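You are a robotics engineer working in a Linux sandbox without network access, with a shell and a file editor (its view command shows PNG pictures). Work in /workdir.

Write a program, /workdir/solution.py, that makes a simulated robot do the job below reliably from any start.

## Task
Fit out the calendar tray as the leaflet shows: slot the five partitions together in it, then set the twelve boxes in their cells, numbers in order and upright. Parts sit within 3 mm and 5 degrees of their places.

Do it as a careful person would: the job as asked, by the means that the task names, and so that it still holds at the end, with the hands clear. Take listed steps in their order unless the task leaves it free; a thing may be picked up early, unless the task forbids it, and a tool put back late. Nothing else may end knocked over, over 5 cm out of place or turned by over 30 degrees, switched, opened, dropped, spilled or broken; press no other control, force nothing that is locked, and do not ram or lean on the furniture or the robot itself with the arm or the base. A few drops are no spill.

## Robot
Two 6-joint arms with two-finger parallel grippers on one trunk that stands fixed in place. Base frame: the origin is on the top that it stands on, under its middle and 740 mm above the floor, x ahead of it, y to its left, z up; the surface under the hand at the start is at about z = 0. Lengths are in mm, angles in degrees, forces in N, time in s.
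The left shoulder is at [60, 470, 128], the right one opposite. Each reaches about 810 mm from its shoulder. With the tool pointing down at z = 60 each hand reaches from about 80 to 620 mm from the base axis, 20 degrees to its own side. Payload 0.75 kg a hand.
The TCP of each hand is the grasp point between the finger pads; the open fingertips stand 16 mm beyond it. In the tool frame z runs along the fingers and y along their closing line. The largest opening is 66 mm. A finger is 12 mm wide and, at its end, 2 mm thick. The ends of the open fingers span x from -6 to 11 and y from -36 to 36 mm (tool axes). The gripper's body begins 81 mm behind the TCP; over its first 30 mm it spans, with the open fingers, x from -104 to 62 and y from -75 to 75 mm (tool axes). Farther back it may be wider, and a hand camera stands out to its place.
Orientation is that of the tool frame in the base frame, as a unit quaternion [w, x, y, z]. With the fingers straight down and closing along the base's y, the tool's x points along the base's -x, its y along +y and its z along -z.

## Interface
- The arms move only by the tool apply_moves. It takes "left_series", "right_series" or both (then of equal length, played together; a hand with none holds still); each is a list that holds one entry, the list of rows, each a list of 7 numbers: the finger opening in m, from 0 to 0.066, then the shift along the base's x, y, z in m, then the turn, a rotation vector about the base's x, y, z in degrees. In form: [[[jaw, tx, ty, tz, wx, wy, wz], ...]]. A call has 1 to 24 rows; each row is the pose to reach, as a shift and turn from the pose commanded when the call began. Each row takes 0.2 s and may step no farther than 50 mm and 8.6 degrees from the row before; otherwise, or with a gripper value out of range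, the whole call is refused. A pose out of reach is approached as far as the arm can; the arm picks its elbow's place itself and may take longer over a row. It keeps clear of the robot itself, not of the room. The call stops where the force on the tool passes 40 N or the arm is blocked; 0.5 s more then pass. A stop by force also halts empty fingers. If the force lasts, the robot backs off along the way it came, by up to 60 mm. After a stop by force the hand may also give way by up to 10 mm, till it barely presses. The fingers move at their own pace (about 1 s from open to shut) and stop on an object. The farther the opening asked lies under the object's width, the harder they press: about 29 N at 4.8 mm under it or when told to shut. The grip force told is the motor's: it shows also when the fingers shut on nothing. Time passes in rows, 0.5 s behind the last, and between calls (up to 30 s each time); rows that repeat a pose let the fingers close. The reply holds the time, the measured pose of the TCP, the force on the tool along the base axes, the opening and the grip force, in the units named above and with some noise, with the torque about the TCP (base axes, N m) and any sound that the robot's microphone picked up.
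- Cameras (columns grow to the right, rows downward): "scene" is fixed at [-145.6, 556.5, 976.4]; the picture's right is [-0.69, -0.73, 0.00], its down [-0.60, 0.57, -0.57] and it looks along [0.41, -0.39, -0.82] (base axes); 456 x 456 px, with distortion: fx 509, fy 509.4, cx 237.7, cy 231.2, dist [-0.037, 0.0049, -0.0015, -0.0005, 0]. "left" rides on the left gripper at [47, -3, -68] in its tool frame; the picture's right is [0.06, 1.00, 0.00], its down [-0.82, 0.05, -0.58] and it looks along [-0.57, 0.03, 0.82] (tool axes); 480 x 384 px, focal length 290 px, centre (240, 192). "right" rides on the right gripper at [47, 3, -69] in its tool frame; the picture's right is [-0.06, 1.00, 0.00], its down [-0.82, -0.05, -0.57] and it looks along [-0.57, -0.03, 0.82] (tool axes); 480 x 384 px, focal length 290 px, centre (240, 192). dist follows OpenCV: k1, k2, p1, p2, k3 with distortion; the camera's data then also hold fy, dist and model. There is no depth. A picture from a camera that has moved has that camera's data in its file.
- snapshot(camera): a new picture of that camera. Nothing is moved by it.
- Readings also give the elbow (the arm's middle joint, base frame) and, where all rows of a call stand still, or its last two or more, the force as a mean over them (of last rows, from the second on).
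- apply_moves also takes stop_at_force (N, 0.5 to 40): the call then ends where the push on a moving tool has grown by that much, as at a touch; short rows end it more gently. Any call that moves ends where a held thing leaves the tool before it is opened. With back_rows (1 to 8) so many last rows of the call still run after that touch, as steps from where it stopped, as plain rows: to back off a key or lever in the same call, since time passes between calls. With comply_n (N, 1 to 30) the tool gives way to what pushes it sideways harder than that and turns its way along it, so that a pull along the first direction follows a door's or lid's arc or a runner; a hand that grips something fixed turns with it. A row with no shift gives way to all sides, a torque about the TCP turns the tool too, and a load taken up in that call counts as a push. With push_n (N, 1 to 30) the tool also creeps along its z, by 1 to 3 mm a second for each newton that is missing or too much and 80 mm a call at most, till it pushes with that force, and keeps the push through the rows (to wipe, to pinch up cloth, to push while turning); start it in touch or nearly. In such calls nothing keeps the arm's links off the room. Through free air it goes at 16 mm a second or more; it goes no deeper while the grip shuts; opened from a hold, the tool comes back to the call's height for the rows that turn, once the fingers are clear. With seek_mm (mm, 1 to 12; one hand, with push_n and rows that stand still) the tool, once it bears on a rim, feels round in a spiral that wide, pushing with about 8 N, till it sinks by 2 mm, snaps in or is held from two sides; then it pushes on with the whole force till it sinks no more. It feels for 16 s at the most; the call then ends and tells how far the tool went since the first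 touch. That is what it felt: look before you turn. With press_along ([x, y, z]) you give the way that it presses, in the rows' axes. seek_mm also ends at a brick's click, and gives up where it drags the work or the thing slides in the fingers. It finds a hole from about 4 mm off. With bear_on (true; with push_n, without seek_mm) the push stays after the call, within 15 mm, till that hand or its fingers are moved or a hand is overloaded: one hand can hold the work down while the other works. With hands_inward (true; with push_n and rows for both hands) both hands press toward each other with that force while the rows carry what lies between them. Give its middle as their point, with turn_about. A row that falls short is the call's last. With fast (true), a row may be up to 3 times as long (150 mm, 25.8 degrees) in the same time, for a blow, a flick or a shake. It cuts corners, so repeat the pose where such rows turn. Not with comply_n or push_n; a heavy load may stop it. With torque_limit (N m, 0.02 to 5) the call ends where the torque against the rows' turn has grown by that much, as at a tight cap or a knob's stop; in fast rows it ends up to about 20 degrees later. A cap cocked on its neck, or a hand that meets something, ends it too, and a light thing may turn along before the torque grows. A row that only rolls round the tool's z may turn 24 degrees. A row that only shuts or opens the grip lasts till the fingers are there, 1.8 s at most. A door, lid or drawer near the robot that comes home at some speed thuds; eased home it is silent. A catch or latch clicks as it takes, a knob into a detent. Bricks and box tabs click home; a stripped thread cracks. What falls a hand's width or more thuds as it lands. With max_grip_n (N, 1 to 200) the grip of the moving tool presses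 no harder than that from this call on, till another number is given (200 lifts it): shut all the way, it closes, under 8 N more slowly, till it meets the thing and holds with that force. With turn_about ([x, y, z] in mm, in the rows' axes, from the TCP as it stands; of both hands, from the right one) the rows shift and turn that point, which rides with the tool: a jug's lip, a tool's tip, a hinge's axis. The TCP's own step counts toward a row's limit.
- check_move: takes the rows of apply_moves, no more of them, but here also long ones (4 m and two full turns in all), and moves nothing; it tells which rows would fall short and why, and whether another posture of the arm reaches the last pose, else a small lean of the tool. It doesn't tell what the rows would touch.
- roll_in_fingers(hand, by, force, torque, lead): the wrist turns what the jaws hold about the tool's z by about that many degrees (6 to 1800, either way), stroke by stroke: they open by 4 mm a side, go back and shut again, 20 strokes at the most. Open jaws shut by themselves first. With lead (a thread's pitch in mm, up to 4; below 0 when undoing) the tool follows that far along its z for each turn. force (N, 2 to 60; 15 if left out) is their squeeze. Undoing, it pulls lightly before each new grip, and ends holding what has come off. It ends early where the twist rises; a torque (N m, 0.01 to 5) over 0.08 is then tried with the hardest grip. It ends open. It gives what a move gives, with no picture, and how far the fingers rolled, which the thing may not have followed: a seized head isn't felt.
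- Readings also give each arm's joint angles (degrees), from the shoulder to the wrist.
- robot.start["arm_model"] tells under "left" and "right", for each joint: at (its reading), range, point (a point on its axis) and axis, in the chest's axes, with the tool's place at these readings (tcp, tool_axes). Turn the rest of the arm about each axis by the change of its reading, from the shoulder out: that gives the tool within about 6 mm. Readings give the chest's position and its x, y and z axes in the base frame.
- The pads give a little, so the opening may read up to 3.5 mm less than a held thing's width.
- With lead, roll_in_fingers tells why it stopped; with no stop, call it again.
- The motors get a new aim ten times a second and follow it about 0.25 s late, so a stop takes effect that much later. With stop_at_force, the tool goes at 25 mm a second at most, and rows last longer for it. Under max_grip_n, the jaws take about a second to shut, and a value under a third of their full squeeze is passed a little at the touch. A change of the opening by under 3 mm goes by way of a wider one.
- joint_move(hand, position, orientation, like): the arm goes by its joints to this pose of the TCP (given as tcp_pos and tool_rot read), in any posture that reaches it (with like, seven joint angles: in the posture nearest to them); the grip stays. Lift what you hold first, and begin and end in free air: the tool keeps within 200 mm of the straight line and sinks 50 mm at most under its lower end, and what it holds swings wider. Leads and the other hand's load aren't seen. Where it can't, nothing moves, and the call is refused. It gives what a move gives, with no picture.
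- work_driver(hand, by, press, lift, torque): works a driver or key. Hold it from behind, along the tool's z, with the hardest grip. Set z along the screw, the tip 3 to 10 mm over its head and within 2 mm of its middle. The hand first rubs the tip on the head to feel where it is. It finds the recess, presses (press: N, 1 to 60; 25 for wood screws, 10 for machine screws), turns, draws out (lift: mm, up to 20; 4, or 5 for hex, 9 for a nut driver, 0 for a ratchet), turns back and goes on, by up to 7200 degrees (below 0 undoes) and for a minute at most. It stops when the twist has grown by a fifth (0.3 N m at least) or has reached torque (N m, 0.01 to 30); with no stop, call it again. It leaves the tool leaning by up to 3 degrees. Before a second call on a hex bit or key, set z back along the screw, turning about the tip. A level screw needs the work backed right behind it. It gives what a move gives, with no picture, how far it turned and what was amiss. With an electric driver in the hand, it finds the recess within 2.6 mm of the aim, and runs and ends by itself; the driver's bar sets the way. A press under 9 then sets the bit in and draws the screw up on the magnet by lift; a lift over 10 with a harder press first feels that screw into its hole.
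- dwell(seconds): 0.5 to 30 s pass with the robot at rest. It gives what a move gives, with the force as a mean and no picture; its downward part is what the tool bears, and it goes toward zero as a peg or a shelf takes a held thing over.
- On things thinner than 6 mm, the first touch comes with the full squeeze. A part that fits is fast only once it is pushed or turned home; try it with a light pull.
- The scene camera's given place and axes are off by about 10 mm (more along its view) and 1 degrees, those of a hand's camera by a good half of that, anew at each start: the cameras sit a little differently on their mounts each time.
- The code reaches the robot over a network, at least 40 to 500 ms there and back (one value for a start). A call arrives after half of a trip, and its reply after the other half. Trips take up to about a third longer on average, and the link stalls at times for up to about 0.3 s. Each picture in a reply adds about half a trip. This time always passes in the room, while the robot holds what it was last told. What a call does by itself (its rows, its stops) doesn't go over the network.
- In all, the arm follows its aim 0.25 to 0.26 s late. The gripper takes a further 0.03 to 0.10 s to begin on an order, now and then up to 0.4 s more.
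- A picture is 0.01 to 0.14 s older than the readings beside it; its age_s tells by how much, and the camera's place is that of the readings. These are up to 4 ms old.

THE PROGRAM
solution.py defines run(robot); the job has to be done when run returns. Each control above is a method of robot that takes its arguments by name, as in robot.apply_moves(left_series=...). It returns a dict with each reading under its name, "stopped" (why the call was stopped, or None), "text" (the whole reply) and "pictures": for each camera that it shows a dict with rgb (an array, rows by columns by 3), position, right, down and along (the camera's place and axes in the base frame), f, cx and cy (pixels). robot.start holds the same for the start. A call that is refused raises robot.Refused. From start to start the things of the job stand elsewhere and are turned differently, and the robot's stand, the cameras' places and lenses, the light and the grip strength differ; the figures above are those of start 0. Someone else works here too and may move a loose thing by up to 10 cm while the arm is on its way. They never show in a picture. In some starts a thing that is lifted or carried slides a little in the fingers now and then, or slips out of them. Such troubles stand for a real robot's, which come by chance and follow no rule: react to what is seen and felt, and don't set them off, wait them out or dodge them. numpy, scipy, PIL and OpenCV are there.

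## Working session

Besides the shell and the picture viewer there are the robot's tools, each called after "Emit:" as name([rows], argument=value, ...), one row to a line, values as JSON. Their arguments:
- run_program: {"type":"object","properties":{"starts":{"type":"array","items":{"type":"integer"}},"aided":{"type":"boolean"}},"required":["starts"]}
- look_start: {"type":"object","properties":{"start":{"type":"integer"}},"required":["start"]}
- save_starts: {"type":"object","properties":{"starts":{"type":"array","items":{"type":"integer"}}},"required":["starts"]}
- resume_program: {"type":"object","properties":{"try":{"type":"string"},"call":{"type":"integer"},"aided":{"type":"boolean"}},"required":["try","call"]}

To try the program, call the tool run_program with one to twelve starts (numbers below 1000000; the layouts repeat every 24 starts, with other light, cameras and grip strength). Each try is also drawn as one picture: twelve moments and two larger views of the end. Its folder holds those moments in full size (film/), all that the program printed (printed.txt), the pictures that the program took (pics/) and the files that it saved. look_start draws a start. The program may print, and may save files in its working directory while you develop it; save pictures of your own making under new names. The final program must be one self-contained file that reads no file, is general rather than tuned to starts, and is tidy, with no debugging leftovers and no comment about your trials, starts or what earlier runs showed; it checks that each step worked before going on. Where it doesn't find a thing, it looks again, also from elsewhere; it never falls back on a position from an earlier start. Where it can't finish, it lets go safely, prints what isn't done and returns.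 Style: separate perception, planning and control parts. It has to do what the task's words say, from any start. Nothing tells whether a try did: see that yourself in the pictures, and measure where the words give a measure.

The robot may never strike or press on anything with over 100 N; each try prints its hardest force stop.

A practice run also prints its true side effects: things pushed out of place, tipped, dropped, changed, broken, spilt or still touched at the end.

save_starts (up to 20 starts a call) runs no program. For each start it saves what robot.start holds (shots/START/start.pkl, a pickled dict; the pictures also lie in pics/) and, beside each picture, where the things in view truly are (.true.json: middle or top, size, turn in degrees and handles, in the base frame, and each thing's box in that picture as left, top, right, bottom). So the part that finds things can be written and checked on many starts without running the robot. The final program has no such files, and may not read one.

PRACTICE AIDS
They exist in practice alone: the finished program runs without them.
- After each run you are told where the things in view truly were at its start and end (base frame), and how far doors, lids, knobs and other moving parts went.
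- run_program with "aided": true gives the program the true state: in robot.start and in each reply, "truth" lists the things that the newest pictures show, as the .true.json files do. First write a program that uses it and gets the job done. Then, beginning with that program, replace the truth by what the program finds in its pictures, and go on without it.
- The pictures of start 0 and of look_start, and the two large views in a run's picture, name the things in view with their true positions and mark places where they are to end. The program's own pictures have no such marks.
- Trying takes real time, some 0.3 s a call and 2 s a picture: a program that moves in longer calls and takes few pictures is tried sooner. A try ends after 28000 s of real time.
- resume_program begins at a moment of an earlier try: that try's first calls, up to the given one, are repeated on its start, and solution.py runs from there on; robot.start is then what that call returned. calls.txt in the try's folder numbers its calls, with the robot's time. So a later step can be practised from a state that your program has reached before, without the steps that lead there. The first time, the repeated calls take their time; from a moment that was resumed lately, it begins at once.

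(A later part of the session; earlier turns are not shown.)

```bash
cd /workdir && cat src/c_fit.py
```

```text
# =====================================================================================
# Perception: fitting solid models to the edges in pictures
# =====================================================================================

def colour_features(rgb):
    """Log brightness, red against blue, and green against both: differences ignore the light."""
    r, g, b = np.moveaxis(np.log(np.asarray(rgb, np.float32) + 12), -1, 0)
    return np.stack([(r + g + b) / 3, r - b, g - (r + b) / 2], axis=-1)


class Frame:
    """A pose that a fit may adjust; with a shape, a body that shows in pictures."""

    def __init__(self, placed, shape=None):
        self.pose = placed
        self.shape = shape


class View:
    """A picture, the frame that carries its camera, and the pixels that the robot covers."""

    def __init__(self, picture, carrier, mount, tint=0):
        self.picture, self.carrier, self.mount, self.tint = picture, carrier, mount, tint
        self.rgb = np.ascontiguousarray(picture["rgb"])
        self.focal, self.centre = picture["f"], np.array([picture["cx"], picture["cy"]]) - 0.5
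        self.smooth = cv2.GaussianBlur(self.rgb.astype(np.float32), (0, 0), 0.6)
        self.covered = np.zeros(self.rgb.shape[:2], np.uint8)

    @property
    def camera(self):
        return self.carrier.pose @ self.mount

    @cached_property
    def materials(self):
        """The likeliest material at each pixel."""
        features, misfits = colour_features(self.smooth) - self.tint, []
        for material in MATERIALS[:UNKNOWN]:
            vividness = np.abs(material - MATERIALS[GREY])[1:].max()
            tolerance = np.float32([0.35, 0.07 + 0.22 * vividness, 0.025 + 0.13 * vividness])
            misfits.append(np.square(features - material) @ tolerance ** -2 + 2 * np.log(tolerance).sum())
        return np.argmin(misfits, axis=0)

    def project(self, points):
        """Pixels and depths of points of the base frame."""
        local = apply(inverse(self.camera), points)
        depth = local[..., 2]
        return self.centre + self.focal * local[..., :2] / np.maximum(depth, 1)[..., None], depth

    def rays(self, pixels):
        """Directions through pixels, scaled to unit depth."""
        flat = (np.asarray(pixels, float) - self.centre) / self.focal
        return np.concatenate([flat, np.ones_like(flat[..., :1])], -1) @ self.camera[:3, :3].T

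    def at_height(self, pixels, height):
        origin, rays = self.camera[:3, 3], self.rays(pixels)
        return origin + rays * ((height - origin[2]) / np.minimum(rays[..., 2:], -1e-3))

    def shows(self, pixels, border=2):
        height, width = self.covered.shape
        u, v = np.moveaxis(np.rint(np.clip(pixels, -1, 9999)).astype(int), -1, 0)
        inside = (u >= border) & (u < width - border) & (v >= border) & (v < height - border)
        return inside & (self.covered[v.clip(0, height - 1), u.clip(0, width - 1)] == 0)

    def cover(self, placed, shape, margin):
        """Leaves out the pixels of these solids, and `margin` more around them."""
        for solid in shape:
            pixels, depth = self.project(apply(placed, solid.corners))
            if depth.max() > 1:
                hull = cv2.convexHull(np.rint(pixels.clip(-2e4, 2e4)).astype(np.int32))
                cv2.fillConvexPoly(self.covered, hull, 1)
                cv2.polylines(self.covered, [hull], True, 1, 2 * margin)

    def cover_fingers(self, opening):
        self.covered[:] = 0
        self.cover(self.carrier.pose, finger_shape(opening) + finger_mounts(opening), 4)

    def colours(self, pixels):
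        """Interpolated colours at an array (rows, columns, 2) of pixels."""
        return cv2.remap(self.smooth, np.asarray(pixels, np.float32), None, cv2.INTER_LINEAR,
                         borderMode=cv2.BORDER_REPLICATE)


Hits = namedtuple("Hits", "depth material normal body")


def cast_rays(view, pixels, bodies):
    """What the model holds at each pixel; the table where no body is."""
    origin, rays = view.camera[:3, 3], view.rays(pixels)
    hits = Hits(np.full(len(rays), 1e6), np.full(len(rays), WOOD),
                np.tile([0.0, 0.0, 1.0], (len(rays), 1)), np.full(len(rays), -1))
    for index, body in enumerate(bodies):
        start, turn = apply(inverse(body.pose), origin), body.pose[:3, :3]
        local = rays @ turn
        for solid in body.shape:
            corners, depth = view.project(apply(body.pose, solid.corners))
            if depth.max() < 1:
                continue
            near = np.arange(len(rays))
            if depth.min() > 1:
                (left, top), (right, bottom) = corners.min(0), corners.max(0)
                near = np.flatnonzero((pixels[:, 0] >= left) & (pixels[:, 0] <= right)
                                      & (pixels[:, 1] >= top) & (pixels[:, 1] <= bottom))
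            if not len(near):
                continue
            slope = local[near] @ solid.normals.T
            slope[np.abs(slope) < 1e-9] = 1e-9
            crossing = (solid.offsets - solid.normals @ start) / slope
            entries = np.where(slope < 0, crossing, -np.inf)
            entry, leave = entries.max(1), np.where(slope > 0, crossing, np.inf).min(1)
            struck = (entry > 0) & (entry < leave) & (entry < hits.depth[near])
            near = near[struck]
            hits.depth[near], hits.material[near], hits.body[near] = entry[struck], solid.material, index
            hits.normal[near] = solid.normals[entries[struck].argmax(1)] @ turn.T
    return hits


class EdgeSamples:
    """Points on the visible edges of a body in one view, with the picture's edges near each."""

    CANDIDATES = 4

    def __init__(self, view, body, scene, reach, spacing):
        self.view, self.body = view, body
        self._place_points(spacing)
        self._keep_visible(scene)
        self.found = np.zeros((len(self.points), self.CANDIDATES))
        self.quality = np.zeros_like(self.found)
        if len(self.points):
            self._search(reach)

    def _place_points(self, spacing):
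        edges = np.concatenate([solid.edges for solid in self.body.shape])
        depth = self.view.project(apply(self.body.pose, edges))[1]
        lengths = np.linalg.norm(edges[:, 1] - edges[:, 0], axis=1)
        counts = (lengths * self.view.focal / np.maximum(depth.mean(1), 60) / spacing).astype(int)
        self.edge = np.repeat(np.arange(len(edges)), counts)
        self.along = np.concatenate([(np.arange(count) + 0.5) / max(count, 1) for count in counts])
        direction = edges[self.edge, 1] - edges[self.edge, 0]
        self.points = edges[self.edge, 0] + direction * self.along[:, None]
        self.pixels, self.depth = self.view.project(apply(self.body.pose, self.points))
        tangent = self.view.project(apply(self.body.pose, self.points + unit(direction)))[0] - self.pixels
        self.normal = unit(tangent)[:, ::-1] * (1, -1)
        stretch = np.linalg.norm(tangent, axis=1)
        self.weight = np.minimum(1, stretch * self.depth / self.view.focal)
        from_end = np.minimum(self.along, 1 - self.along) * lengths[self.edge] * stretch
        self._keep((self.depth > 20) & (from_end > 1.5) & self.view.shows(self.pixels, 4))

    def _keep(self, chosen):
        for name in ("edge", "along", "points", "pixels", "depth", "normal", "weight"):
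            setattr(self, name, getattr(self, name)[chosen])

    def _keep_visible(self, scene):
        count, offsets = len(self.points), np.array([-0.05, 0.05, -2.0, 2.0])
        probes = self.pixels + offsets[:, None, None] * self.normal
        hits = cast_rays(self.view, probes.reshape(-1, 2), scene)
        depth, material, owner = (a.reshape(4, count) for a in (hits.depth, hits.material, hits.body))
        normal = hits.normal.reshape(4, count, 3)
        own = (owner[:2] == scene.index(self.body)) & (np.abs(depth[:2] - self.depth) < 1.0)
        visible = own.any(0) & (depth[:2].min(0) > self.depth - 1.0)
        crease = material[0] == material[1]
        folded = np.sum(normal[0] * normal[1], -1) < 0.8
        clean = (material[0] == material[2]) & (material[1] == material[3])
        clean &= ~crease | (np.sum(normal[:2] * normal[2:], -1).min(0) > 0.8)
        useful = ~crease | (folded & (material[0] != BLACK) & (material[0] != WOOD))
        chosen = visible & clean & useful & (material[:2] != UNKNOWN).all(0)
        self._keep(chosen)
        self.sides, self.upright = material[:2, chosen].T, np.abs(normal[:2, chosen, 2].T) < 0.5
        self.crease = crease[chosen]
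        self.weight = self.weight * np.where(self.crease, 0.5, 1.0)

    def _misfit(self, step, expected):
        """How unlike the expected one a colour step is; wood may lie in a shadow."""
        tolerance = np.array([0.4, 0.13, 0.08]) + np.array([0.15, 0.3, 0.3]) * np.abs(expected)
        misfit = ((step - expected) / tolerance) ** 2
        shaded = ((self.sides == WOOD) @ (1, -1))[:, None] * (step - expected)[..., 0] > 0
        return np.where(shaded, np.minimum(misfit[..., 0], 5), misfit[..., 0]) + misfit[..., 1:].sum(-1)

    def _search(self, reach):
        """Finds the colour steps across each edge and rates them by the materials expected."""
        offsets = np.arange(-reach - 2, reach + 3.0)
        line = self.pixels[:, None] + offsets[None, :, None] * self.normal[:, None]
        aside = self.normal[:, None, ::-1] * (1, -1)
        profile = sum(self.view.colours(line + k * aside) for k in (-1, 0, 1)) / 3
        features = colour_features(profile)
        step = features[:, 4:] - features[:, :-4]
        slope = np.linalg.norm(profile[:, 2:] - profile[:, :-2], axis=2)
        before, peak, after = slope[:, :-2], slope[:, 1:-1], slope[:, 2:]
        lit = MATERIALS[self.sides[:, 1]] - MATERIALS[self.sides[:, 0]]
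        dim = lit + np.outer(self.upright @ (-1, 1), SHADE)
        fitting = np.minimum(self._misfit(step, lit[:, None]), self._misfit(step, dim[:, None]) + 2)
        shadow = np.sum((step / np.array([0.6, 0.13, 0.08])) ** 2, -1)
        odds = np.clip(np.minimum(shadow, 9) - fitting + 1, -30, 30) / 2
        contrast = peak / (profile[:, 2:-2].mean(2) + 25)
        quality = np.clip((contrast - 0.03) / 0.12, 0, 1) / (1 + np.exp(-odds))
        quality *= (peak >= before) & (peak > after) & self.view.shows(line[:, 2:-2])
        place = offsets[2:-2] + 0.5 * (before - after) / np.minimum(before - 2 * peak + after, -1e-6)
        best = np.argsort(-quality, axis=1)[:, :self.CANDIDATES]
        self.quality = np.take_along_axis(quality, best, 1)
        self.found = np.where(self.quality > 0, np.take_along_axis(place, best, 1), 0)

    def gradients(self):
        """How far each point moves across its edge, in pixels per mm of the base frame."""
        view = self.view
        inward = -np.sum(self.normal * (self.pixels - view.centre), 1) / view.focal
        return np.c_[self.normal, inward] * (view.focal / self.depth)[:, None] @ view.camera[:3, :3].T

    def jacobian(self, frame):
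        gradient = self.gradients() @ frame.pose[:3, :3]
        local = apply(inverse(frame.pose) @ self.body.pose, self.points)
        return np.c_[gradient, np.cross(local, gradient) * RAD]

    def matched(self, within=1.0):
        """For each point, whether a fitting edge lies where the model has it."""
        return np.any((np.abs(self.found) < within) & (self.quality > 0.2), axis=1)


Prior = namedtuple("Prior", "frame expected covariance parent", defaults=[None])


class Fit:
    """Adjusts the frames that have priors till the chosen bodies' edges lie on the pictures'.

    `sights` lists (view, body, scene): the scene holds all bodies that may hide or back an edge.
    """

    PIXEL_NOISE = 0.9
    CLUTTER = 0.12

    def __init__(self, sights, priors):
        self.sights, self.priors = sights, priors
        self.frames = list(dict.fromkeys(prior.frame for prior in priors))
        self.samples, self.covariance = [], None

    def _slot(self, frame):
        start = 6 * self.frames.index(frame)
        return slice(start, start + 6)

    def _prior_system(self):
        size = 6 * len(self.frames)
        stiffness, pull = np.zeros((size, size)), np.zeros(size)
        for frame, expected, covariance, parent in self.priors:
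            relative = frame.pose if parent is None else inverse(parent.pose) @ frame.pose
            jacobian = np.zeros((6, size))
            jacobian[:, self._slot(frame)] = np.eye(6)
            if parent in self.frames:
                jacobian[:, self._slot(parent)] = -step_transfer(relative)
            weighted = jacobian.T @ np.linalg.inv(covariance)
            stiffness += weighted @ jacobian
            pull -= weighted @ step_between(expected, relative)
        return stiffness, pull

    def _measure(self, reach, spacing):
        self.samples = [EdgeSamples(*sight, reach, spacing) for sight in self.sights]
        blocks = []
        for samples in self.samples:
            block = np.zeros((len(samples.points), 6 * len(self.frames)))
            for frame, sign in ((samples.body, 1), (samples.view.carrier, -1)):
                if frame in self.frames:
                    block[:, self._slot(frame)] += sign * samples.jacobian(frame)
            blocks.append(block)
        self._jacobian = np.concatenate(blocks)
        self._found, self._quality, self._weight = (
            np.concatenate([getattr(samples, name) for samples in self.samples])
            for name in ("found", "quality", "weight"))
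        self._stiffness, self._pull = self._prior_system()

    def _support(self, step, blur):
        misses = self._found - (self._jacobian @ step)[:, None]
        return self._quality * np.exp(-0.5 * (misses / blur) ** 2)

    def _descend(self, step, blurs):
        for blur in blurs:
            support = self._support(step, blur)
            share = support / (support.sum(1, keepdims=True) + self.CLUTTER)
            share *= self._weight[:, None] / max(blur, self.PIXEL_NOISE) ** 2
            system = self._stiffness + self._jacobian.T @ (self._jacobian * share.sum(1)[:, None])
            step = np.linalg.solve(system, self._pull + self._jacobian.T @ (share * self._found).sum(1))
        self.covariance = np.linalg.inv(system)
        return step

    def _merit(self, step):
        evidence = self._weight @ np.log1p(self._support(step, 1.0).max(1) / self.CLUTTER)
        return 0.5 * evidence - 0.5 * step @ self._stiffness @ step + self._pull @ step

    def _best_guesses(self, reach, blur, count=2500, kept=10):
        """The steps drawn from the priors under which most edges find a partner."""
        covariance = np.linalg.inv(self._stiffness)
        draws = np.random.default_rng(0).standard_normal((count, len(covariance)))
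        draws[0] = 0
        steps = covariance @ self._pull + draws @ np.linalg.cholesky(covariance).T
        rows = np.arange(len(self._found))[::max(1, len(self._found) // 400)]
        grid = np.arange(-reach - 8, reach + 9.0)
        table = (self._quality[rows, :, None]
                 * np.exp(-0.5 * ((self._found[rows, :, None] - grid) / blur) ** 2)).max(1)
        moved = np.rint(steps @ self._jacobian[rows].T - grid[0]).astype(int).clip(0, len(grid) - 1)
        scores = table[np.arange(len(rows)), moved] @ self._weight[rows]
        return steps[np.argsort(-scores)[:kept]]

    def _move(self, step):
        for frame in self.frames:
            frame.pose = nudged(frame.pose, step[self._slot(frame)])

    def run(self, reach):
        """`reach`: how many pixels the model may be off at the start."""
        rest = np.zeros(6 * len(self.frames))
        while reach > 4:
            self._measure(int(reach), 7)
            blur = max(1.5, reach / 8)
            blurs = np.geomspace(blur, 1, 7)
            guesses = [rest, *self._best_guesses(int(reach), blur)]
            self._move(max((self._descend(guess, blurs) for guess in guesses), key=self._merit))
            reach /= 3.5
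        for blurs in ((1.5, 1.2, 1, 0.8, 0.8), (0.8, 0.6, 0.6, 0.6)):
            self._measure(4, 4)
            step = self._descend(rest, blurs)
            self._move(step)
        first = 0
        for samples in self.samples:
            last = first + len(samples.points)
            samples.found = samples.found - (self._jacobian[first:last] @ step)[:, None]
            first = last
        return self

    def agreement(self, body, view=None):
        """The share of a body's outline that the pictures confirm, and that outline's size."""
        chosen = [s for s in self.samples if s.body is body and view in (None, s.view)]
        total = sum(s.weight @ ~s.crease for s in chosen)
        return sum(s.weight @ (s.matched() & ~s.crease) for s in chosen) / max(total, 1), total

    def confirms(self, body, view, share):
        """Whether the view bears out this share of the body's outline, as far as it shows any."""
        agreement, outline = self.agreement(body, view)
        return agreement > share or outline < 15

    def spread_of(self, frame, parent=None):
        """The covariance of a frame's pose, relative to another one if that is given."""
        jacobian = np.zeros((6, len(self.covariance)))
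        jacobian[:, self._slot(frame)] = np.eye(6)
        if parent in self.frames:
            jacobian[:, self._slot(parent)] = -step_transfer(inverse(parent.pose) @ frame.pose)
        return jacobian @ self.covariance @ jacobian.T
```

```bash
cd /workdir && cat src/d_find.py src/e_calibration.py
```

```text
# =====================================================================================
# Perception: finding the fingers, the tray and the parts
# =====================================================================================

MAP_CORNER, MAP_STEP, MAP_SIZE = np.array([-40.0, -720.0]), 2.0, (380, 720)
LOOKS_LIKE = {GREY: (GREY, WHITE), WHITE: (GREY, WHITE), RED: (RED,), GREEN: (GREEN,), BLUE: (BLUE,)}


class Part(Frame):
    """A partition or a box."""

    def __init__(self, kind, placed):
        super().__init__(placed, kind.shape)
        self.kind, self.seat = kind, None
        self.merit = self.agreement = 0.0

    @property
    def is_box(self):
        return self.kind.colour != GREY

    @property
    def middle(self):
        return apply(self.pose, (0, 0, self.kind.size[2] / 2))


def locate_camera(views, nominal):
    """Where a camera sits in the tool's frame, from the open fingers' outline in its views."""
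    blend = dict(views[0].picture, rgb=np.mean([view.rgb for view in views], 0).astype(np.uint8))
    fingers, results = Frame(np.eye(4), finger_shape(WIDEST)), []
    for ahead in range(-18, 19, 6):
        camera = Frame(nudged(nominal, (0, 0, ahead, 0, 0, 0)))
        sights = [(View(blend, camera, np.eye(4)), fingers, [fingers])]
        Fit(sights, [Prior(camera, camera.pose, spread(3.5, 3.5, 3, 0.3, 0.3, 0.3))]).run(45)
        fit = Fit(sights, [Prior(camera, nominal, spread(3.5, 3.5, 7, 0.3, 0.3, 0.3))]).run(4)
        results.append((fit.agreement(fingers)[0], camera.pose))
    return max(results, key=lambda result: result[0])[1]


def table_tint(views):
    """A camera's brightness and colour cast, from the wood in the part of its pictures under it."""
    features = np.concatenate([colour_features(cv2.blur(view.rgb, (3, 3))[:160:4, ::4]).reshape(-1, 3)
                               for view in views])
    woody = np.abs(features[:, 1] - np.percentile(features[:, 1], 65)) < 0.1
    return np.median(features[woody], axis=0) - MATERIALS[WOOD]


def from_above(view, values, height):
    """A picture's values laid out on the map of the table at a height; zero where it doesn't show."""
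    lens = np.array([[view.focal, 0, view.centre[0]], [0, view.focal, view.centre[1]], [0, 0, 1]])
    plane = np.array([[MAP_STEP, 0, MAP_CORNER[0]], [0, MAP_STEP, MAP_CORNER[1]], [0, 0, height], [0, 0, 1]])
    laid = cv2.warpPerspective(np.float32(values * (view.covered == 0)), lens @ inverse(view.camera)[:3] @ plane,
                               MAP_SIZE, flags=cv2.INTER_LINEAR | cv2.WARP_INVERSE_MAP)
    near = np.zeros_like(laid)
    under = np.rint((view.camera[:2, 3] - MAP_CORNER) / MAP_STEP).astype(int)
    cv2.circle(near, under.tolist(), int(1.5 * view.camera[2, 3] / MAP_STEP), 1, -1)
    return laid * near


def footprints(view, colour, heights, closing=1):
    """The map's places over which a colour shows at all these heights."""
    shown = np.isin(view.materials, LOOKS_LIKE[colour])
    disc = cv2.getStructuringElement(cv2.MORPH_ELLIPSE, (closing, closing))
    layers = [cv2.morphologyEx(from_above(view, shown, height), cv2.MORPH_CLOSE, disc) for height in heights]
    return np.uint8(np.min(layers, axis=0) > (0.3 if colour == GREY else 0.7))


def spot_tray(view):
    """The dark rectangle in a view that is most like the tray: its rating and pose."""
    evidence = np.select([view.materials == BLACK, view.materials == WOOD, view.materials == CREAM], [1, -1, 0], 0.2)
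    laid = cv2.resize(from_above(view, evidence, RIM), None, fx=0.5, fy=0.5, interpolation=cv2.INTER_AREA)
    cells = np.moveaxis(np.mgrid[-44:45, -44:45][::-1], 0, -1) * 2 * MAP_STEP
    results = []
    for yaw in range(-180, 0, 6):
        beyond = np.max(np.abs(cells @ rotation((0, 0, yaw))[:2, :2]) - INSIDE / 2 - CARD, axis=-1)
        inside, around = beyond < 0, (beyond > 10) & (beyond < 35)
        pattern = np.float32(inside / inside.sum() - around / around.sum())
        _, rating, _, place = cv2.minMaxLoc(cv2.filter2D(laid, -1, pattern, borderType=cv2.BORDER_CONSTANT))
        results.append((rating, flat_pose(*(MAP_CORNER + (2 * np.array(place) + 0.5) * MAP_STEP), 0, yaw)))
    return max(results, key=lambda result: result[0])


def spot_boxes(view):
    """For each patch of a box's colour and size, the parts that it may be."""
    for colour, closing in itertools.product((RED, GREEN, BLUE, WHITE), (9, 3)):
        patches = footprints(view, colour, (BOX_HEIGHT - 1, BOX_HEIGHT / 2), closing)
        patches = cv2.morphologyEx(patches, cv2.MORPH_OPEN, np.ones((3, 3)))
        for outline in cv2.findContours(patches, cv2.RETR_EXTERNAL, cv2.CHAIN_APPROX_SIMPLE)[0]:
            centre, sides, yaw = cv2.minAreaRect(outline)
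            if 26 < MAP_STEP * min(sides) and MAP_STEP * max(sides) < 72:
                x, y = MAP_CORNER + MAP_STEP * np.array(centre)
                yield [Part(kind, flat_pose(x, y, 0, yaw + turn))
                       for kind in BOXES if kind.colour == colour for turn in (0, 90)]


def spot_partitions(view):
    """For each thin grey line, the partitions that it may be: either kind, from either end."""
    lines = footprints(view, GREY, RACK_FLOOR + np.array([14, 22, 30]))
    lines *= 1 - cv2.dilate(cv2.morphologyEx(lines, cv2.MORPH_OPEN, np.ones((9, 9))), np.ones((5, 5)))
    found = cv2.HoughLinesP(lines, 1, RAD, 40, minLineLength=100 / MAP_STEP, maxLineGap=14 / MAP_STEP)
    points = MAP_CORNER + MAP_STEP * np.argwhere(lines)[:, ::-1]
    ends = MAP_CORNER + MAP_STEP * np.reshape([] if found is None else found, (-1, 2, 2))
    for a, b in sorted(ends, key=lambda pair: -np.linalg.norm(pair[1] - pair[0])):
        direction = unit(b - a)
        along, across = ((points - (a + b) / 2) @ np.c_[direction, direction[::-1] * (1, -1)]).T
        on_line = (np.abs(across) < 7) & (np.abs(along) < 170)
        if on_line.sum() > 40:
            own, points = points[on_line], points[~on_line]
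            centre, direction = own.mean(0), np.linalg.eigh(np.cov(own.T))[1][:, 1]
            first, last = np.percentile((own - centre) @ direction, (0.5, 99.5))
            yaw = math.degrees(math.atan2(direction[1], direction[0]))
            yield [Part(kind, flat_pose(*(centre + direction * middle), RACK_FLOOR, yaw)) for kind in (LONG, SHORT)
                   for middle in (first + kind.size[0] / 2, last - kind.size[0] / 2)]


def seen_materials(view, part, scene):
    """The picture's materials where the model shows the part's body, and its knob; and mm^2 a sample."""
    corners, depth = view.project(apply(part.pose, np.concatenate([solid.corners for solid in part.shape])))
    low, high = corners.min(0).clip(0, 1000).astype(int), corners.max(0).clip(0, 1000).astype(int)
    step = max(1, round(math.sqrt(np.prod(high - low) / 4000)))
    pixels = np.mgrid[low[0]:high[0] + 1:step, low[1]:high[1] + 1:step].reshape(2, -1).T
    pixels = pixels[view.shows(pixels)]
    hits, seen = cast_rays(view, pixels, scene), view.materials[pixels[:, 1], pixels[:, 0]]
    own = hits.body == scene.index(part)
    return (seen[own & (hits.material != WOOD)], seen[own & (hits.material == WOOD)],
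            (step * depth.mean() / view.focal) ** 2)


def rate_part(view, part, scene, fit):
    """The merit is the area that the part explains, as far as its outline and its knob are confirmed."""
    body, knob, sample = seen_materials(view, part, scene)
    part.agreement, outline = fit.agreement(part, view)
    area = sample * (np.isin(body, LOOKS_LIKE[part.kind.colour]).sum() - np.sum(body == WOOD))
    knobbed = np.isin(knob, (WOOD, CREAM)).sum() / max(len(knob), 1) if part.is_box else 1
    part.merit = area * part.agreement ** 2 * min(1, knobbed / 0.9) ** 2 if outline > 15 else 0


def fit_part(view, part, others, leeway):
    """Fits a standing part that may be `leeway` mm off, and rates the result."""
    scene = [part, *others]
    along, yaw = (leeway, leeway) if part.is_box else (1.5 * leeway, leeway / 3)
    reach = 2.5 * leeway * view.focal / max(view.project(part.middle)[1], 60)
    fit = Fit([(view, part, scene)], [Prior(part, part.pose, spread(along, leeway, 2, 0.5, 0.5, yaw))])
    rate_part(view, part, scene, fit.run(min(max(reach, 4), 40)))
    return part


def lookalikes(part):
    """The parts of this one's colour, in the ways that they could stand in its place."""
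    if part.is_box:
        return [Part(kind, part.pose @ flat_pose(0, 0, 0, turn))
                for kind in BOXES if kind.colour == part.kind.colour for turn in (0, 90)]
    return [Part(kind, part.pose @ pose((along, 0, 0))) for kind in (LONG, SHORT) for along in (0, -15, 15, -30, 30)]


def identify(view, options, others):
    """The part that explains the picture best, among the options and those near the best of them."""
    rated = []
    for _ in range(2):
        fitted = [fit_part(view, part, others, leeway=4) for part in options]
        turned = [Part(part.kind, part.pose @ flat_pose(0, 0, 0, 180))
                  for part in fitted if part.is_box and part.agreement > 0.4]
        rated += fitted + [fit_part(view, part, others, leeway=0.5) for part in turned]
        best = max(rated, key=lambda part: part.merit)
        if not 0.4 < best.agreement < 0.93:
            break
        options = lookalikes(best)
    return best


def shown_share(view, part):
    """The share of a part's extent that lies in the picture and beside the fingers."""
    grid = np.mgrid[-0.5:0.5:5j, -0.5:0.5:3j, 0:1:2j].reshape(3, -1).T * part.kind.size
    pixels, depth = view.project(apply(part.pose, grid))
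    return np.mean(view.shows(pixels) & (depth > 20))


def overlap(a, b):
    """Whether two standing parts would be in each other's place."""
    outlines = [(part.pose[:2, 3].tolist(), (part.kind.size[:2] + (-8, -8 if part.is_box else 8)).tolist(),
                 yaw_of(part.pose)) for part in (a, b)]
    return cv2.rotatedRectangleIntersection(*outlines)[0] != cv2.INTERSECT_NONE


def foot_heights(part, target):
    """How high the corners of a part's foot stand over its place."""
    foot = rectangle(*np.outer(part.kind.size[:2], (-0.5, 0.5)), 0)
    return apply(inverse(target) @ part.pose, foot)[:, 2]


def has_entered(part, target):
    """Whether a part's whole foot is past the edges on which it could catch."""
    return (foot_heights(part, target).max() < CARD_HEIGHT - 5
            and np.linalg.norm(step_between(target, part.pose)[:2]) < 4)


def sits_at(part, target):
    miss = step_between(target, part.pose)
    return (np.linalg.norm(miss[:2]) < 2.8 and abs(miss[5]) < 4
            and foot_heights(part, target).max() < (5 if part.is_box else 4) and miss[2] < 3)


def credible(part):
    return part.agreement > 0.55 and part.merit > (600 if part.is_box else 200)


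def clearness(view, options):
    """Rates how wholly and from how near a view shows what may be any of these parts."""
    distance = np.linalg.norm(options[0].middle - view.camera[:3, 3])
    return min(shown_share(view, part) for part in options) - distance / 1500


def over_tray(point, tray):
    return np.all(np.abs(apply(inverse(tray.pose), point)[:2]) < INSIDE / 2 + 6 * CARD)


def find_parts(views, known, tray):
    """The parts that the views show standing on the table besides the known ones, each from its best view."""
    sightings = [(view, options) for view in views for options in (*spot_boxes(view), *spot_partitions(view))]
    found = []
    for view, options in sorted(sightings, key=lambda sighting: -clearness(*sighting)):
        if not over_tray(options[-1].middle, tray) and not any(overlap(options[-1], other) for other in known + found):
            part = identify(view, options, [tray, *known, *found])
            if credible(part) and not any(overlap(part, other) for other in known + found):
                found.append(part)
    return found


# =====================================================================================
# Perception: where the hands truly are
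# =====================================================================================

class Calibration:
    """A Kalman filter over each arm's errors and the tray's pose, fed by pictures of the tray.

    An arm's errors: its base's pose, its joints' offsets, the sag of shoulder and elbow,
    the tool's pose on the wrist, and what is left at the posture of its latest picture.
    """

    ARM_SPREAD = np.array([2, 2, 2, 0.3, 0.3, 0.3, 1.3, 1.3, 1.6, 2.6, 1.6, 2.6, 1, 0.3,
                           0.7, 0.7, 0.7, 0.3, 0.3, 0.3, 0.5, 0.5, 0.5, 0.2, 0.2, 0.1])
    TRAY_SPREAD = np.array([15, 15, 0.3, 0.05, 0.05, 4])

    def __init__(self, kinematics):
        self.kinematics, count = kinematics, len(self.ARM_SPREAD)
        self.slots = {side: np.arange(count) + i * count for i, side in enumerate(kinematics)}
        self.covariance = spread(*self.ARM_SPREAD, *self.ARM_SPREAD, *self.TRAY_SPREAD)
        self.errors = np.zeros(2 * count)
        self.tray = Frame(pose((0, 0, -100)), TRAY)
        for side in kinematics:
            position = self._jacobian(side, np.array([45, 10, 80, 0, 90, 45.0]), relative=False)[:3]
            gain = self.covariance @ position.T
            self.covariance -= gain @ np.linalg.solve(position @ gain + spread(4, 4, 4), gain.T)

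    def _joint_errors(self, side, joints, errors):
        upper = np.sin(RAD * (joints[..., 1:2] + self.kinematics[side].crank))
        fore = np.sin(RAD * (joints[..., 1:2] + joints[..., 2:3]))
        return errors[6:12] + errors[12] * 0.75 * (upper + fore) * np.eye(6)[1] + errors[13] * fore * np.eye(6)[2]

    def _mountings(self, side, errors):
        shoulder = pose(self.kinematics[side].shoulder)
        return nudged(shoulder, errors[:6]) @ inverse(shoulder), nudged(np.eye(4), errors[14:20] + errors[20:])

    def hand(self, side, joints, errors=None):
        """The tool's true pose at these readings of the joints."""
        errors = self.errors[self.slots[side]] if errors is None else errors
        base, tool = self._mountings(side, errors)
        return base @ self.kinematics[side].forward(joints + self._joint_errors(side, joints, errors)) @ tool

    def joints(self, side, hands):
        """The readings at which the tool truly has this pose, or these poses."""
        errors = self.errors[self.slots[side]]
        base, tool = self._mountings(side, errors)
        true = self.kinematics[side].solve(inverse(base) @ hands @ inverse(tool))
        return true - self._joint_errors(side, true - errors[6:12], errors)

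    def _jacobian(self, side, joints, relative=True):
        """How the errors move the hand, or move it against the tray."""
        errors, here = self.errors[self.slots[side]], self.hand(side, joints)
        jacobian = np.zeros((6, len(self.covariance)))
        for slot, change in zip(self.slots[side], 0.01 * np.eye(len(errors))):
            jacobian[:, slot] = step_between(here, self.hand(side, joints, errors + change)) / 0.01
        if relative:
            jacobian[:, -6:] = -step_transfer(inverse(self.tray.pose) @ here)
        return jacobian

    def expect(self, view):
        """Puts a view where the filter has it and gives the prior for fitting it to the tray."""
        local = self.slots[view.side][20:]
        self.errors[local] = self.covariance[local] = self.covariance[:, local] = 0
        self.covariance[local, local] = self.ARM_SPREAD[20:] ** 2
        view.carrier.pose = self.hand(view.side, view.joints)
        jacobian = self._jacobian(view.side, view.joints)
        return Prior(view.carrier, view.carrier.pose, jacobian @ self.covariance @ jacobian.T)

    def learn(self, view, fit):
        """Takes up what a fit has found about the hand's pose against the tray."""
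        before, seen = self.covariance, inverse(self.tray.pose) @ view.carrier.pose
        jacobian = self._jacobian(view.side, view.joints)
        expected = jacobian @ before @ jacobian.T
        gain = before @ jacobian.T @ np.linalg.inv(expected)
        for _ in range(3):
            step = gain @ step_between(self.hand(view.side, view.joints), self.tray.pose @ seen)
            self.errors += step[:-6]
            self.tray.pose = nudged(self.tray.pose, step[-6:])
        self.covariance = before - gain @ (expected - fit.spread_of(view.carrier)) @ gain.T

    def anchor(self):
        """Takes the tray's pose as exact from now on, so that all else is known against it."""
        shared = self.covariance[:, -6:]
        self.covariance = self.covariance - shared @ np.linalg.solve(shared[-6:], shared.T)
```

```bash
cd /workdir && cat src/e_world.py src/f_kinematics.py; cat dev/wrap.py dev/hooks.py dev/full.py dev/ins.py dev/off.py dev/ed.py dev/mk.sh
```

```text
# =====================================================================================
# Perception: what is known of the table
# =====================================================================================

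class World:
    """The tray, the leaflet, the parts and the hands, as the pictures so far have shown them."""

    def __init__(self, arms):
        self.arms = arms
        self.calibration = Calibration({arm.side: arm.kinematics for arm in arms})
        self.tray, self.leaflet, self.parts = self.calibration.tray, None, []

    def hand(self, arm):
        return self.calibration.hand(arm.side, arm.joints)

    def place_of(self, seat):
        return self.tray.pose @ seat.pose

    def free_seats(self, kinds=KINDS):
        return [seat for seat in SEATS if seat.kind in kinds and all(part.seat is not seat for part in self.parts)]

    def loose(self):
        return [part for part in self.parts if not part.seat]

    def bodies(self):
        return [self.tray, *self.parts]

    def surroundings(self):
        """The leaflet, the wall behind it, the robot's mast and the arms' bases."""
        posts = [((0, 0), 24, 900), ((0, 0), 42, 100), *((arm.kinematics.shoulder, 60, 160) for arm in self.arms)]
        fixed = [Frame(np.eye(4), [block((at[0] - half, at[0] + half), (at[1] - half, at[1] + half), (0, top), BLACK)
                                   for at, half, top in posts])]
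        if self.leaflet:
            foot = flat_pose(*self.leaflet.pose[:2, 3], 0, yaw_of(self.leaflet.pose))
            fixed += [Frame(self.leaflet.pose, [block((-210, 210), (0, 150), (0, 297), WHITE)]),
                      Frame(foot, [block((-900, 900), (205, 500), (0, 900), GREY)])]
        return fixed

    def bare_spots(self, part):
        """Places before and behind the tray with room for a box."""
        obstacles = Obstacles(self.others(part) + self.surroundings())
        spots = apply(self.tray.pose, [(x, y, 10) for x in range(-200, 201, 25) for y in (-190, -165, -140, 140, 160)])
        return [spot[:2] for spot in spots if obstacles.distance(spot[None]) > 44]

    def view(self, arm, picture):
        """A hand's picture, without what the hands hide."""
        view = View(picture, Frame(self.hand(arm)), arm.mount, arm.tint)
        view.side, view.joints = arm.side, arm.joints
        view.cover_fingers(arm.opening)
        for other in self.arms:
            if other is not arm and view.project(self.hand(other)[:3, 3])[1] > 150:
                view.cover(self.hand(other), finger_shape(other.opening), 4)
        return view

    def refresh(self, views):
        for view in views:
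            view.carrier.pose = self.calibration.hand(view.side, view.joints)

    def fittings(self):
        """The tray and the partitions in it: what the hands are measured against."""
        return [self.tray, *(part for part in self.parts if part.seat and not part.is_box)]

    def calibrate(self, view):
        """Learns from a view of the tray where the hand is; tells whether the view confirmed the tray."""
        fit = Fit([(view, body, self.bodies()) for body in self.fittings()], [self.calibration.expect(view)]).run(45)
        agreement, outline = fit.agreement(self.tray)
        if agreement > 0.7 and outline > 60:
            self.calibration.learn(view, fit)
        self.refresh([view])
        return agreement > 0.7 and outline > 60

    def find_tray(self, views):
        spotted = sorted(((*spot_tray(view), view) for view in views), key=lambda spot: -spot[0])
        for index, (_, self.tray.pose, view) in enumerate(spotted[:6]):
            if self.calibrate(view):
                for rating, _, other in spotted[index + 1:]:
                    if rating > 0.8:
                        self.calibrate(other)
                return True
        return False

    def find_leaflet(self, views):
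        leaflet = Frame(self.tray.pose @ pose((0, 205, 4), rotation((-30, 0, 0))), LEAFLET)
        prior = Prior(leaflet, leaflet.pose, spread(15, 15, 1, 2, 0.2, 3))
        Fit([(view, leaflet, [leaflet, *self.bodies()]) for view in views], [prior]).run(40)
        self.leaflet = leaflet

    def others(self, part):
        return [body for body in self.bodies() if body is not part]

    def refine(self, view, part):
        """Fits a standing part where it is believed to be; tells whether it is there."""
        for leeway in (3, 7):
            trial = fit_part(view, Part(part.kind, part.pose), self.others(part), leeway)
            if trial.agreement > (0.7 if part.is_box else 0.6):
                part.pose = trial.pose
                return True
        return False

    def recognise(self, view, part):
        """Finds out anew what a loose part is and how it stands; if it is gone, what else the view shows."""
        best = fit_part(view, identify(view, lookalikes(part), self.others(part)), self.others(part), leeway=2)
        if best.agreement < 0.7 or not credible(best):
            self.update([view], doubted=part)
            return False
        part.kind, part.shape, part.pose = best.kind, best.shape, best.pose
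        return True

    def update(self, views, doubted=None):
        """Forgets the loose parts that aren't where the views should show them, and finds those not known."""
        for part in self.loose():
            clear = [view for view in views if clearness(view, [part]) > 0.7]
            if part is doubted or clear and not any(self.refine(view, part) for view in clear):
                self.parts.remove(part)
        self.parts += find_parts(views, self.parts, self.tray)

    def _fit_load(self, arm, views, leeway):
        """Fits the hands to the tray and the load to its hand, in which it may have slid by `leeway` mm."""
        part, scene = arm.load, self.bodies()
        priors = [self.calibration.expect(view) for view in views]
        part.pose = views[0].carrier.pose @ inverse(arm.grip)
        sliding = (spread(leeway, 0.4, leeway, 0.5 * leeway, 2 * leeway, 2 * leeway) if part.is_box
                   else spread(leeway, 0.3, leeway, 0.5, leeway, 0.3))
        transfer = step_transfer(inverse(arm.grip @ pose(PINCH)))
        priors.append(Prior(part, inverse(arm.grip), transfer @ sliding @ transfer.T, views[0].carrier))
        fit = Fit([(view, body, scene) for view in views for body in (part, *self.fittings())], priors)
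        return fit.run(min(8 * leeway, 45))

    def _fit_seated(self, part, views, leeway):
        """Fits the hands to the tray and a part to its place there, over which it may stand by `leeway` mm."""
        priors = [self.calibration.expect(view) for view in views]
        tilts = np.minimum(leeway / (RAD * part.kind.size[1::-1]), 4 if part.is_box else (0.7, 4))
        priors.append(Prior(part, part.pose, spread(1, 1, leeway, *tilts, 2 if part.is_box else 0.3)))
        sights = [(view, body, self.bodies()) for view in views for body in dict.fromkeys((part, *self.fittings()))]
        return Fit(sights, priors).run(min(8 * leeway, 45))

    def measure_seated(self, part, views):
        """Measures a part that has been let go in the tray; tells whether the views showed it there."""
        last = part.pose
        for part.pose, leeway in ((self.place_of(part.seat), 2), (last, 6)):
            fit = self._fit_seated(part, views, leeway)
            if (fit.agreement(part)[0] > 0.65
                    and all(fit.confirms(part, view, 0.55) and fit.confirms(self.tray, view, 0.4) for view in views)):
                return True
        part.pose = last
        return False

    def track(self, arm, views, leeway):
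        """Measures the hands and the load, the holding hand's view first; tells whether the views agreed."""
        for allowed in (leeway, 2.5 * leeway):
            fit = self._fit_load(arm, views, allowed)
            if all(fit.confirms(arm.load, view, 0.55) and fit.confirms(self.tray, view, 0.4) for view in views):
                for view in views:
                    self.calibration.learn(view, fit)
                arm.grip = inverse(arm.load.pose) @ self.hand(arm)
                return True
        return False


# =====================================================================================
# Planning: the arms' kinematics
# =====================================================================================

DOWN = np.diag([-1.0, 1.0, -1.0])
MOVING_JOINTS = [0, 1, 3, 4, 5, 6]


def hand_pose(x, y, z, yaw, lean=0.0):
    """The fingers point down, or by `lean` toward where the camera looks; it looks toward `yaw`."""
    return pose((x, y, z), rotation((0, 0, yaw)) @ rotation((0, -lean, 0)) @ DOWN)


class Kinematics:
    """Closed forms for one arm, with the elbow up. The left arm mirrors the right one."""

    def __init__(self, model, chest):
        points, tcp = np.array(model["point"]), np.array(model["tcp"])
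        upper = points[3] - points[1]
        self.shoulder = points[1] + np.round(chest)
        self.lengths = [np.linalg.norm(v) for v in (upper, points[5] - points[3], tcp - points[5])]
        self.crank = math.degrees(math.atan2(math.hypot(*upper[:2]), upper[2])) - model["at"][1]
        self.mirror = np.diag([1.0, round(model["axis"][0][2]), 1.0])
        self.limits = np.array(model["range"], float)[MOVING_JOINTS]
        self.limits[2, 0] = 20

    def joint_places(self, joints):
        """Shoulder, elbow and wrist."""
        swing, upper, fore = RAD * np.array([joints[0], joints[1] + self.crank, joints[1] + joints[2]])
        radial = self.mirror @ (math.cos(swing), math.sin(swing), 0)
        links = [length * (radial * math.sin(angle) + (0, 0, math.cos(angle)))
                 for length, angle in zip(self.lengths, (upper, fore))]
        return np.cumsum([self.shoulder, *links], axis=0)

    def forward(self, joints):
        turn = rotation((0, 0, joints[0])) @ rotation((0, joints[1] + joints[2], 0)) @ rotation((0, 0, joints[3]))
        turn = self.mirror @ turn @ rotation((0, joints[4], 0)) @ rotation((0, 0, joints[5])) @ self.mirror
        return pose(self.joint_places(joints)[2] + self.lengths[2] * turn[:, 2], turn)

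    def solve(self, hands):
        """The joint angles for one pose of the tool or for many; NaN where it is too far."""
        upper, fore, tool = self.lengths
        wrist = (hands[..., :3, 3] - tool * hands[..., :3, 2] - self.shoulder) @ self.mirror
        turn = self.mirror @ hands[..., :3, :3] @ self.mirror
        x, y, z = np.moveaxis(wrist, -1, 0)
        span, swing, slope = np.linalg.norm(wrist, axis=-1), np.arctan2(y, x), np.arctan2(np.hypot(x, y), z)
        with np.errstate(invalid="ignore"):
            raised = slope - np.arccos((upper ** 2 + span ** 2 - fore ** 2) / (2 * upper * span))
            pitch = slope + np.arccos((fore ** 2 + span ** 2 - upper ** 2) / (2 * fore * span))
        c, s, cp, sp = np.cos(swing), np.sin(swing), np.cos(pitch), np.sin(pitch)
        forearm = np.stack([c * cp, s * cp, -sp, -s, c, 0 * c, c * sp, s * sp, cp], -1)
        rest = forearm.reshape(turn.shape) @ turn
        shoulder = raised - self.crank * RAD
        return np.stack([swing, shoulder, pitch - shoulder, np.arctan2(rest[..., 1, 2], rest[..., 0, 2]),
                         np.arccos(rest[..., 2, 2].clip(-1, 1)),
                         np.arctan2(rest[..., 2, 1], -rest[..., 2, 0])], -1) / RAD

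    def slack(self, joints):
        """How many degrees the joints stay within their ranges; negative where a pose is out of reach."""
        room = np.minimum(joints - self.limits[:, 0], self.limits[:, 1] - joints)
        room[..., 4] = np.minimum(room[..., 4], joints[..., 4] - 10)
        return np.nan_to_num(room.min(-1), nan=-99)

    def sweep(self, start, goal, shares):
        """Poses on the way between two: the tool swings round the shoulder and turns as the joints would."""
        ends = np.array([start, goal])
        joints = self.solve(ends)
        x, y, z = (ends[:, :3, 3] - self.shoulder).T
        states = np.c_[np.hypot(x, y), np.arctan2(y, x), z, joints]
        return [pose(self.shoulder + (radius * math.cos(angle), radius * math.sin(angle), height),
                     self.forward(between)[:3, :3])
                for radius, angle, height, *between in states[0] + np.outer(shares, states[1] - states[0])]


# ---------------- dev wrapper ----------------
import pickle,time,sys,os,io,traceback
np.set_printoptions(linewidth=200,suppress=True,precision=2)
LOG=open('dev.txt','w') if not globals().get('OFFLINE') else sys.stdout
def say(*a): print(*a,file=LOG,flush=True)
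def _ids():
    G=globals(); d={id(v):k for k,v in G.items() if isinstance(v,type) and v.__module__==Frame.__module__}
    for k in ('LONG','SHORT','TRAY','LEAFLET'): d[id(G[k])]=k
    for k in ('BOXES','SEATS'):
        for i,v in enumerate(G[k]): d[id(v)]=f'{k}[{i}]'
    return d
def dump(obj,name):
    ids=_ids()
    class P(pickle.Pickler):
        def persistent_id(s,o): return 'ROBOT' if isinstance(o,Spy) else ids.get(id(o))
    with open(name,'wb') as f: P(f).dump(obj)
def undump(name,robot=None):
    class U(pickle.Unpickler):
        def persistent_load(s,k): return robot if k=='ROBOT' else eval(k)
    return U(open(name,'rb')).load()
class Spy:
    def __init__(s,robot,n=0): s.r=robot; s.start=robot.start; s.Refused=robot.Refused; s.log=[('start',{},robot.start)]; s.n=n; s.truth={}; s.last=robot.start
    def __getattr__(s,name):
        def call(**kw):
            s.n+=1; rep=getattr(s.r,name)(**kw); s.log.append((name,kw,rep))
            if 'time_s' in rep: s.last=rep
            if rep.get('truth'): s.truth=rep['truth']
            if rep.get('stopped'): say(f'   [{s.n}] STOPPED',rep['stopped'])
            t=rep.get('text','')
            for l in t.split('\n'):
                if l and not l.startswith(('time_s','left_','right_','chest','truth','left joints','right joints')) and name!='snapshot': say(f'   [{s.n}] text:',l[:200])
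            return rep
        return call
    def save(s): pickle.dump(s.log,open('log.pkl','wb'))
def draw(view, samples=(), bodies=(), scale=2, rot=True):
    im=cv2.resize(view.rgb[:,:,::-1],None,fx=scale,fy=scale,interpolation=cv2.INTER_CUBIC)
    cov=cv2.resize(view.covered,None,fx=scale,fy=scale,interpolation=cv2.INTER_NEAREST)>0
    im[cov]=im[cov]//2+np.array([60,0,60],np.uint8)
    P=lambda p:tuple(np.clip(np.rint(((np.asarray(p)+.5)*scale-.5)*16),-1e6,1e6).astype(int).tolist())
    for b in bodies:
        for s in b.shape:
            px,d=view.project(apply(b.pose,s.edges))
            for e,dd in zip(px,d):
                if dd.min()>10: cv2.line(im,P(e[0]),P(e[1]),(255,255,0),1,cv2.LINE_AA,4)
    for s in samples:
        if s.view is not view: continue
        px=view.project(apply(s.body.pose,s.points))[0]
        for p,m,c in zip(px,s.matched(),s.crease):
            cv2.circle(im,P(p),20,((255,255,0) if c else (0,255,0)) if m else ((255,0,255) if c else (0,0,255)),-1,cv2.LINE_AA,4)
    return np.ascontiguousarray(im[::-1,::-1]) if rot and im.shape[0]!=im.shape[1] else im
def sheet(name,ims,cols):
    ims=list(ims); h=max(i.shape[0] for i in ims); w=max(i.shape[1] for i in ims)
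    ims=[cv2.copyMakeBorder(i,0,h-i.shape[0],0,w-i.shape[1],0) for i in ims]
    while len(ims)%cols: ims.append(np.zeros_like(ims[0]))
    cv2.imwrite(name,np.vstack([np.hstack(ims[i:i+cols]) for i in range(0,len(ims),cols)]))
def label(im,t,y=20):
    cv2.putText(im,t,(5,y),0,.6,(0,0,0),4);cv2.putText(im,t,(5,y),0,.6,(0,255,255),1);return im
import builtins
def show(name,views,fit=None,bodies=()):
    sheet(name+'.png',[draw(v,fit.samples if fit else (),bodies,scale=2) for v in views],min(len(views),2))
ST={'r':None,'stat':Counter()}
def N(): return ST['r'].n
def hook(cls,name):
    def deco(f):
        old=getattr(cls,name); setattr(cls,name,lambda s,*a,**k: f(old,s,*a,**k))
    return deco
@hook(Driver,'_play')
def _(old,s,paths,**kw):
    try: return old(s,paths,**kw)
    finally:
        for a in paths: say(f'   [{N()}] {a.side[0]} at',a.read[:3,3],'miss',difference(a.meant,a.read),'F',np.round(s.robot.last[a.side+'_force']).astype(int),a.opening,*(['rel',step_between(ST['t'],s.world.hand(a)@inverse(a.grip))] if a.load and ST.get('t') is not None else []))
@hook(World,'_fit_load')
def _(old,s,arm,views,leeway):
    g0=arm.grip; f=old(s,arm,views,leeway); p=arm.load
    say(f'  [{N()}] follow',leeway,np.array([f.agreement(b,v) for v in views for b in (p,s.tray)]).ravel(),'slid',step_between(inverse(g0),inverse(views[0].carrier.pose)@p.pose),'rel',step_between(ST['t'],p.pose) if ST.get('t') is not None else '')
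    if not all(f.confirms(b,v,.55 if b is p else .4) for b in (p,s.tray) for v in views) or ST.get('pics'): show(f'{N()}follow{leeway}',views,f)
    return f
@hook(World,'refine')
def _(old,s,v,p):
    p0=p.pose; r=old(s,v,p); say(f'  [{N()}] refine',p.kind.name,r,step_between(p0,p.pose))
    if not r or ST.get('pics'): show(f'{N()}refine',[v],None,[p])
    return r
@hook(World,'recognise')
def _(old,s,v,p):
    p0,k=p.pose,p.kind; r=old(s,v,p); say(f'  [{N()}] recognise',k.name,'->',p.kind.name,r,step_between(p0,p.pose))
    if not r or k is not p.kind or ST.get('pics'): show(f'{N()}recognise',[v],None,[p]); ST['stat']['notthere' if not r else 'otherkind' if k is not p.kind else 'pics']+=1
    return r
@hook(World,'update')
def _(old,s,views,doubted=None):
    b=list(s.parts); old(s,views,doubted)
    say(f'  [{N()}] update: gone',[p.kind.name for p in b if p not in s.parts],'new',[(p.kind.name,*np.round(p.pose[:2,3]).astype(int).tolist(),round(yaw_of(p.pose)),round(float(p.agreement),2)) for p in s.parts if p not in b])
@hook(World,'calibrate')
def _(old,s,v):
    r=old(s,v); say('  calibrate',v.side,r); return r
@hook(Job,'pick')
def _(old,s,part,move):
    ST['t']=None; say(f'== [{N()}]',part.kind.name,move.arm.side,'from',part.pose[:2,3],round(yaw_of(part.pose)),'to',move.target[:2,3],'seat' if move.seat else 'table','grip',move.grip[:3,3],'lean',round(180-tilt_of(move.grip)))
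    old(s,part,move)
@hook(Job,'place')
def _(old,s,arm,target,seat):
    ST['t']=target; old(s,arm,target,seat); ST['t']=None
@hook(World,'_fit_seated')
def _(old,s,p,views,leeway):
    f=old(s,p,views,leeway); t=s.place_of(p.seat)
    say(f'  [{N()}] seated',p.kind.name,leeway,np.array([f.agreement(b,v) for v in views for b in (p,s.tray)]).ravel(),'rel',step_between(t,p.pose),'sits',sits_at(p,t))
    if not sits_at(p,t) or f.agreement(p)[0]<.65 or not all(f.confirms(b,v,.55 if b is p else .4) for b in (p,s.tray) for v in views) or ST.get('pics'): show(f'{N()}seated{leeway}',views,f)
    return f
@hook(Job,'press')
def _(old,s,p,t):
    say(f'  [{N()}] PRESS',p.kind.name); ST['stat']['press'+p.kind.name[0]]+=1; old(s,p,t)
@hook(Job,'insert')
def _(old,s,arm,watchers,target,attempt):
    key=('B' if arm.load.is_box else 'P')+str(attempt)
    try: old(s,arm,watchers,target,attempt); ST['stat'][key+'+']+=1
    except Trouble as t: say(f'  [{N()}] INSERT FAILED',t); ST['stat'][key+'-']+=1; raise
@hook(Job,'fill')
def _(old,s,kind):
    try: old(s,kind)
    except Trouble as t: say(f'[{N()}] TROUBLE',kind.name,t); raise
    dump((N(),s),f'ck{16-len(s.world.free_seats())}.pkl')
@hook(Job,'inspect')
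def _(old,s,kinds):
    say(f'== [{N()}] INSPECT'); n=N(); old(s,kinds); ST['stat']['insp'+str(N()-n)]+=1
@hook(Job,'survey')
def _(old,s):
    old(s); say('survey: tray',s.world.tray.pose[:3,3],len(s.world.parts),'parts'); dump((N(),s),'ck_survey.pkl')
def dev_run(robot,body,ck=None):
    r=ST['r']=Spy(robot); t0=time.process_time()
    if ck: r.n,j=undump('/workdir/runs/'+ck,r)
    else: j=Job(r)
    try: body(j)
    except BaseException: say(traceback.format_exc()); print(traceback.format_exc()[-400:])
    finally:
        r.save(); print('free',len(j.world.free_seats()),'calls',r.n,'cpu',round(time.process_time()-t0),dict(sorted(ST['stat'].items())))
def body(j):
    try: j.run()
    finally: j.finish()
def run(robot): dev_run(robot,body)
# one line per insertion: entry pose, pose after the entry path, at the end, and the second sight
import re,sys,glob,numpy as np
np.set_printoptions(linewidth=200,suppress=True,precision=1)
only='-f' in sys.argv
for d in sorted(glob.glob('/workdir/runs/'+sys.argv[1]+'*')):
    T=open(d+'/dev.txt').read().split('\n'); name=''
    V=lambda l,k:np.array(re.search(k+r' \[([^]]*)\]',l).group(1).split(),float)
    for i,l in enumerate(T):
        if l.startswith('=='): name=' '.join(l.split()[2:5])
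        if 'follow 3 ' in l:
            seq=[]
            for m in T[i+1:]:
                if 'follow 3 ' in m or m.startswith('=='): break
                seq.append(m)
                if 'FAILED' in m: break
            rel=[m for m in seq if m.startswith('   [') and 'rel [' in m]; fail=[m for m in seq if 'FAILED' in m]; s2=[m for m in seq if 'follow 2 ' in m]
            if len(rel)<3 or (only and not fail): continue
            rel=[m for k,m in enumerate(rel) if k+1==len(rel) or True]
            f=lambda m:'%5.1f%5.1f%5.1f r%5.1f%5.1f%5.1f'%tuple(V(m,'rel'))
            print(d[-2:],re.search(r'\[(\d+)\]',l).group(1),name[:1]+name.split()[1][:2]+name.split()[2][0],'|',f(rel[1]),'|',f(rel[2]),'lag%5.1f'%V(rel[2],'miss')[2],'|',('z%5.1f F%3d'%(V(rel[4],'rel')[2],V(rel[4],'F')[2]) if len(rel)>4 else ''),'|',(f(s2[0]) if s2 else ''),fail[0].split('FAILED')[1][:12] if fail else '')
# offline replay: exec(open('dev/off.py').read()); load(run) defines the run's own code or the current one
import pickle,os,sys,glob
os.chdir('/workdir'); OFFLINE=True
class Done(Exception): pass
class Fake:
    class Refused(Exception): pass
    def __init__(s,run,first=1):
        s.L=pickle.load(open(f'/workdir/runs/{run}/log.pkl','rb')); s.i=first; s.start=s.L[first-1][2]
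    def __getattr__(s,name):
        def call(**kw):
            if s.i>=len(s.L): raise Done
            n,k,rep=s.L[s.i]; s.i+=1
            assert n==name,(s.i,n,name); return rep
        return call
def plain():
    "the current sources with the dev helpers but no hooks"
    exec(''.join(open(f).read() for f in sorted(glob.glob('/workdir/src/*.py')))+open('/workdir/dev/wrap.py').read(),globals())
def view_at(L,i,j,opening=66):
    side=L[i][1]['camera']; a=[a for a in j.arms if a.side==side][0]
    pic=L[i][2]['pictures'][side]; a.read=camera_pose(pic)@inverse(a.given_mount); a.opening=opening; return j.world.view(a,pic)
def sub(f,a,b):
    f='/workdir/'+f; s=open(f).read(); assert s.count(a)==1,(f,a,s.count(a)); open(f,'w').write(s.replace(a,b))
def between(f,a,b,new):
    f='/workdir/'+f; s=open(f).read(); i=s.index(a); k=s.index(b,i) if b else len(s); open(f,'w').write(s[:i]+new+s[k:])
#!/bin/bash
cd /workdir; cat src/*.py dev/wrap.py "$@" > solution.py; python -m pyflakes solution.py 2>/dev/null; python -c "import ast;ast.parse(open('solution.py').read())"
```

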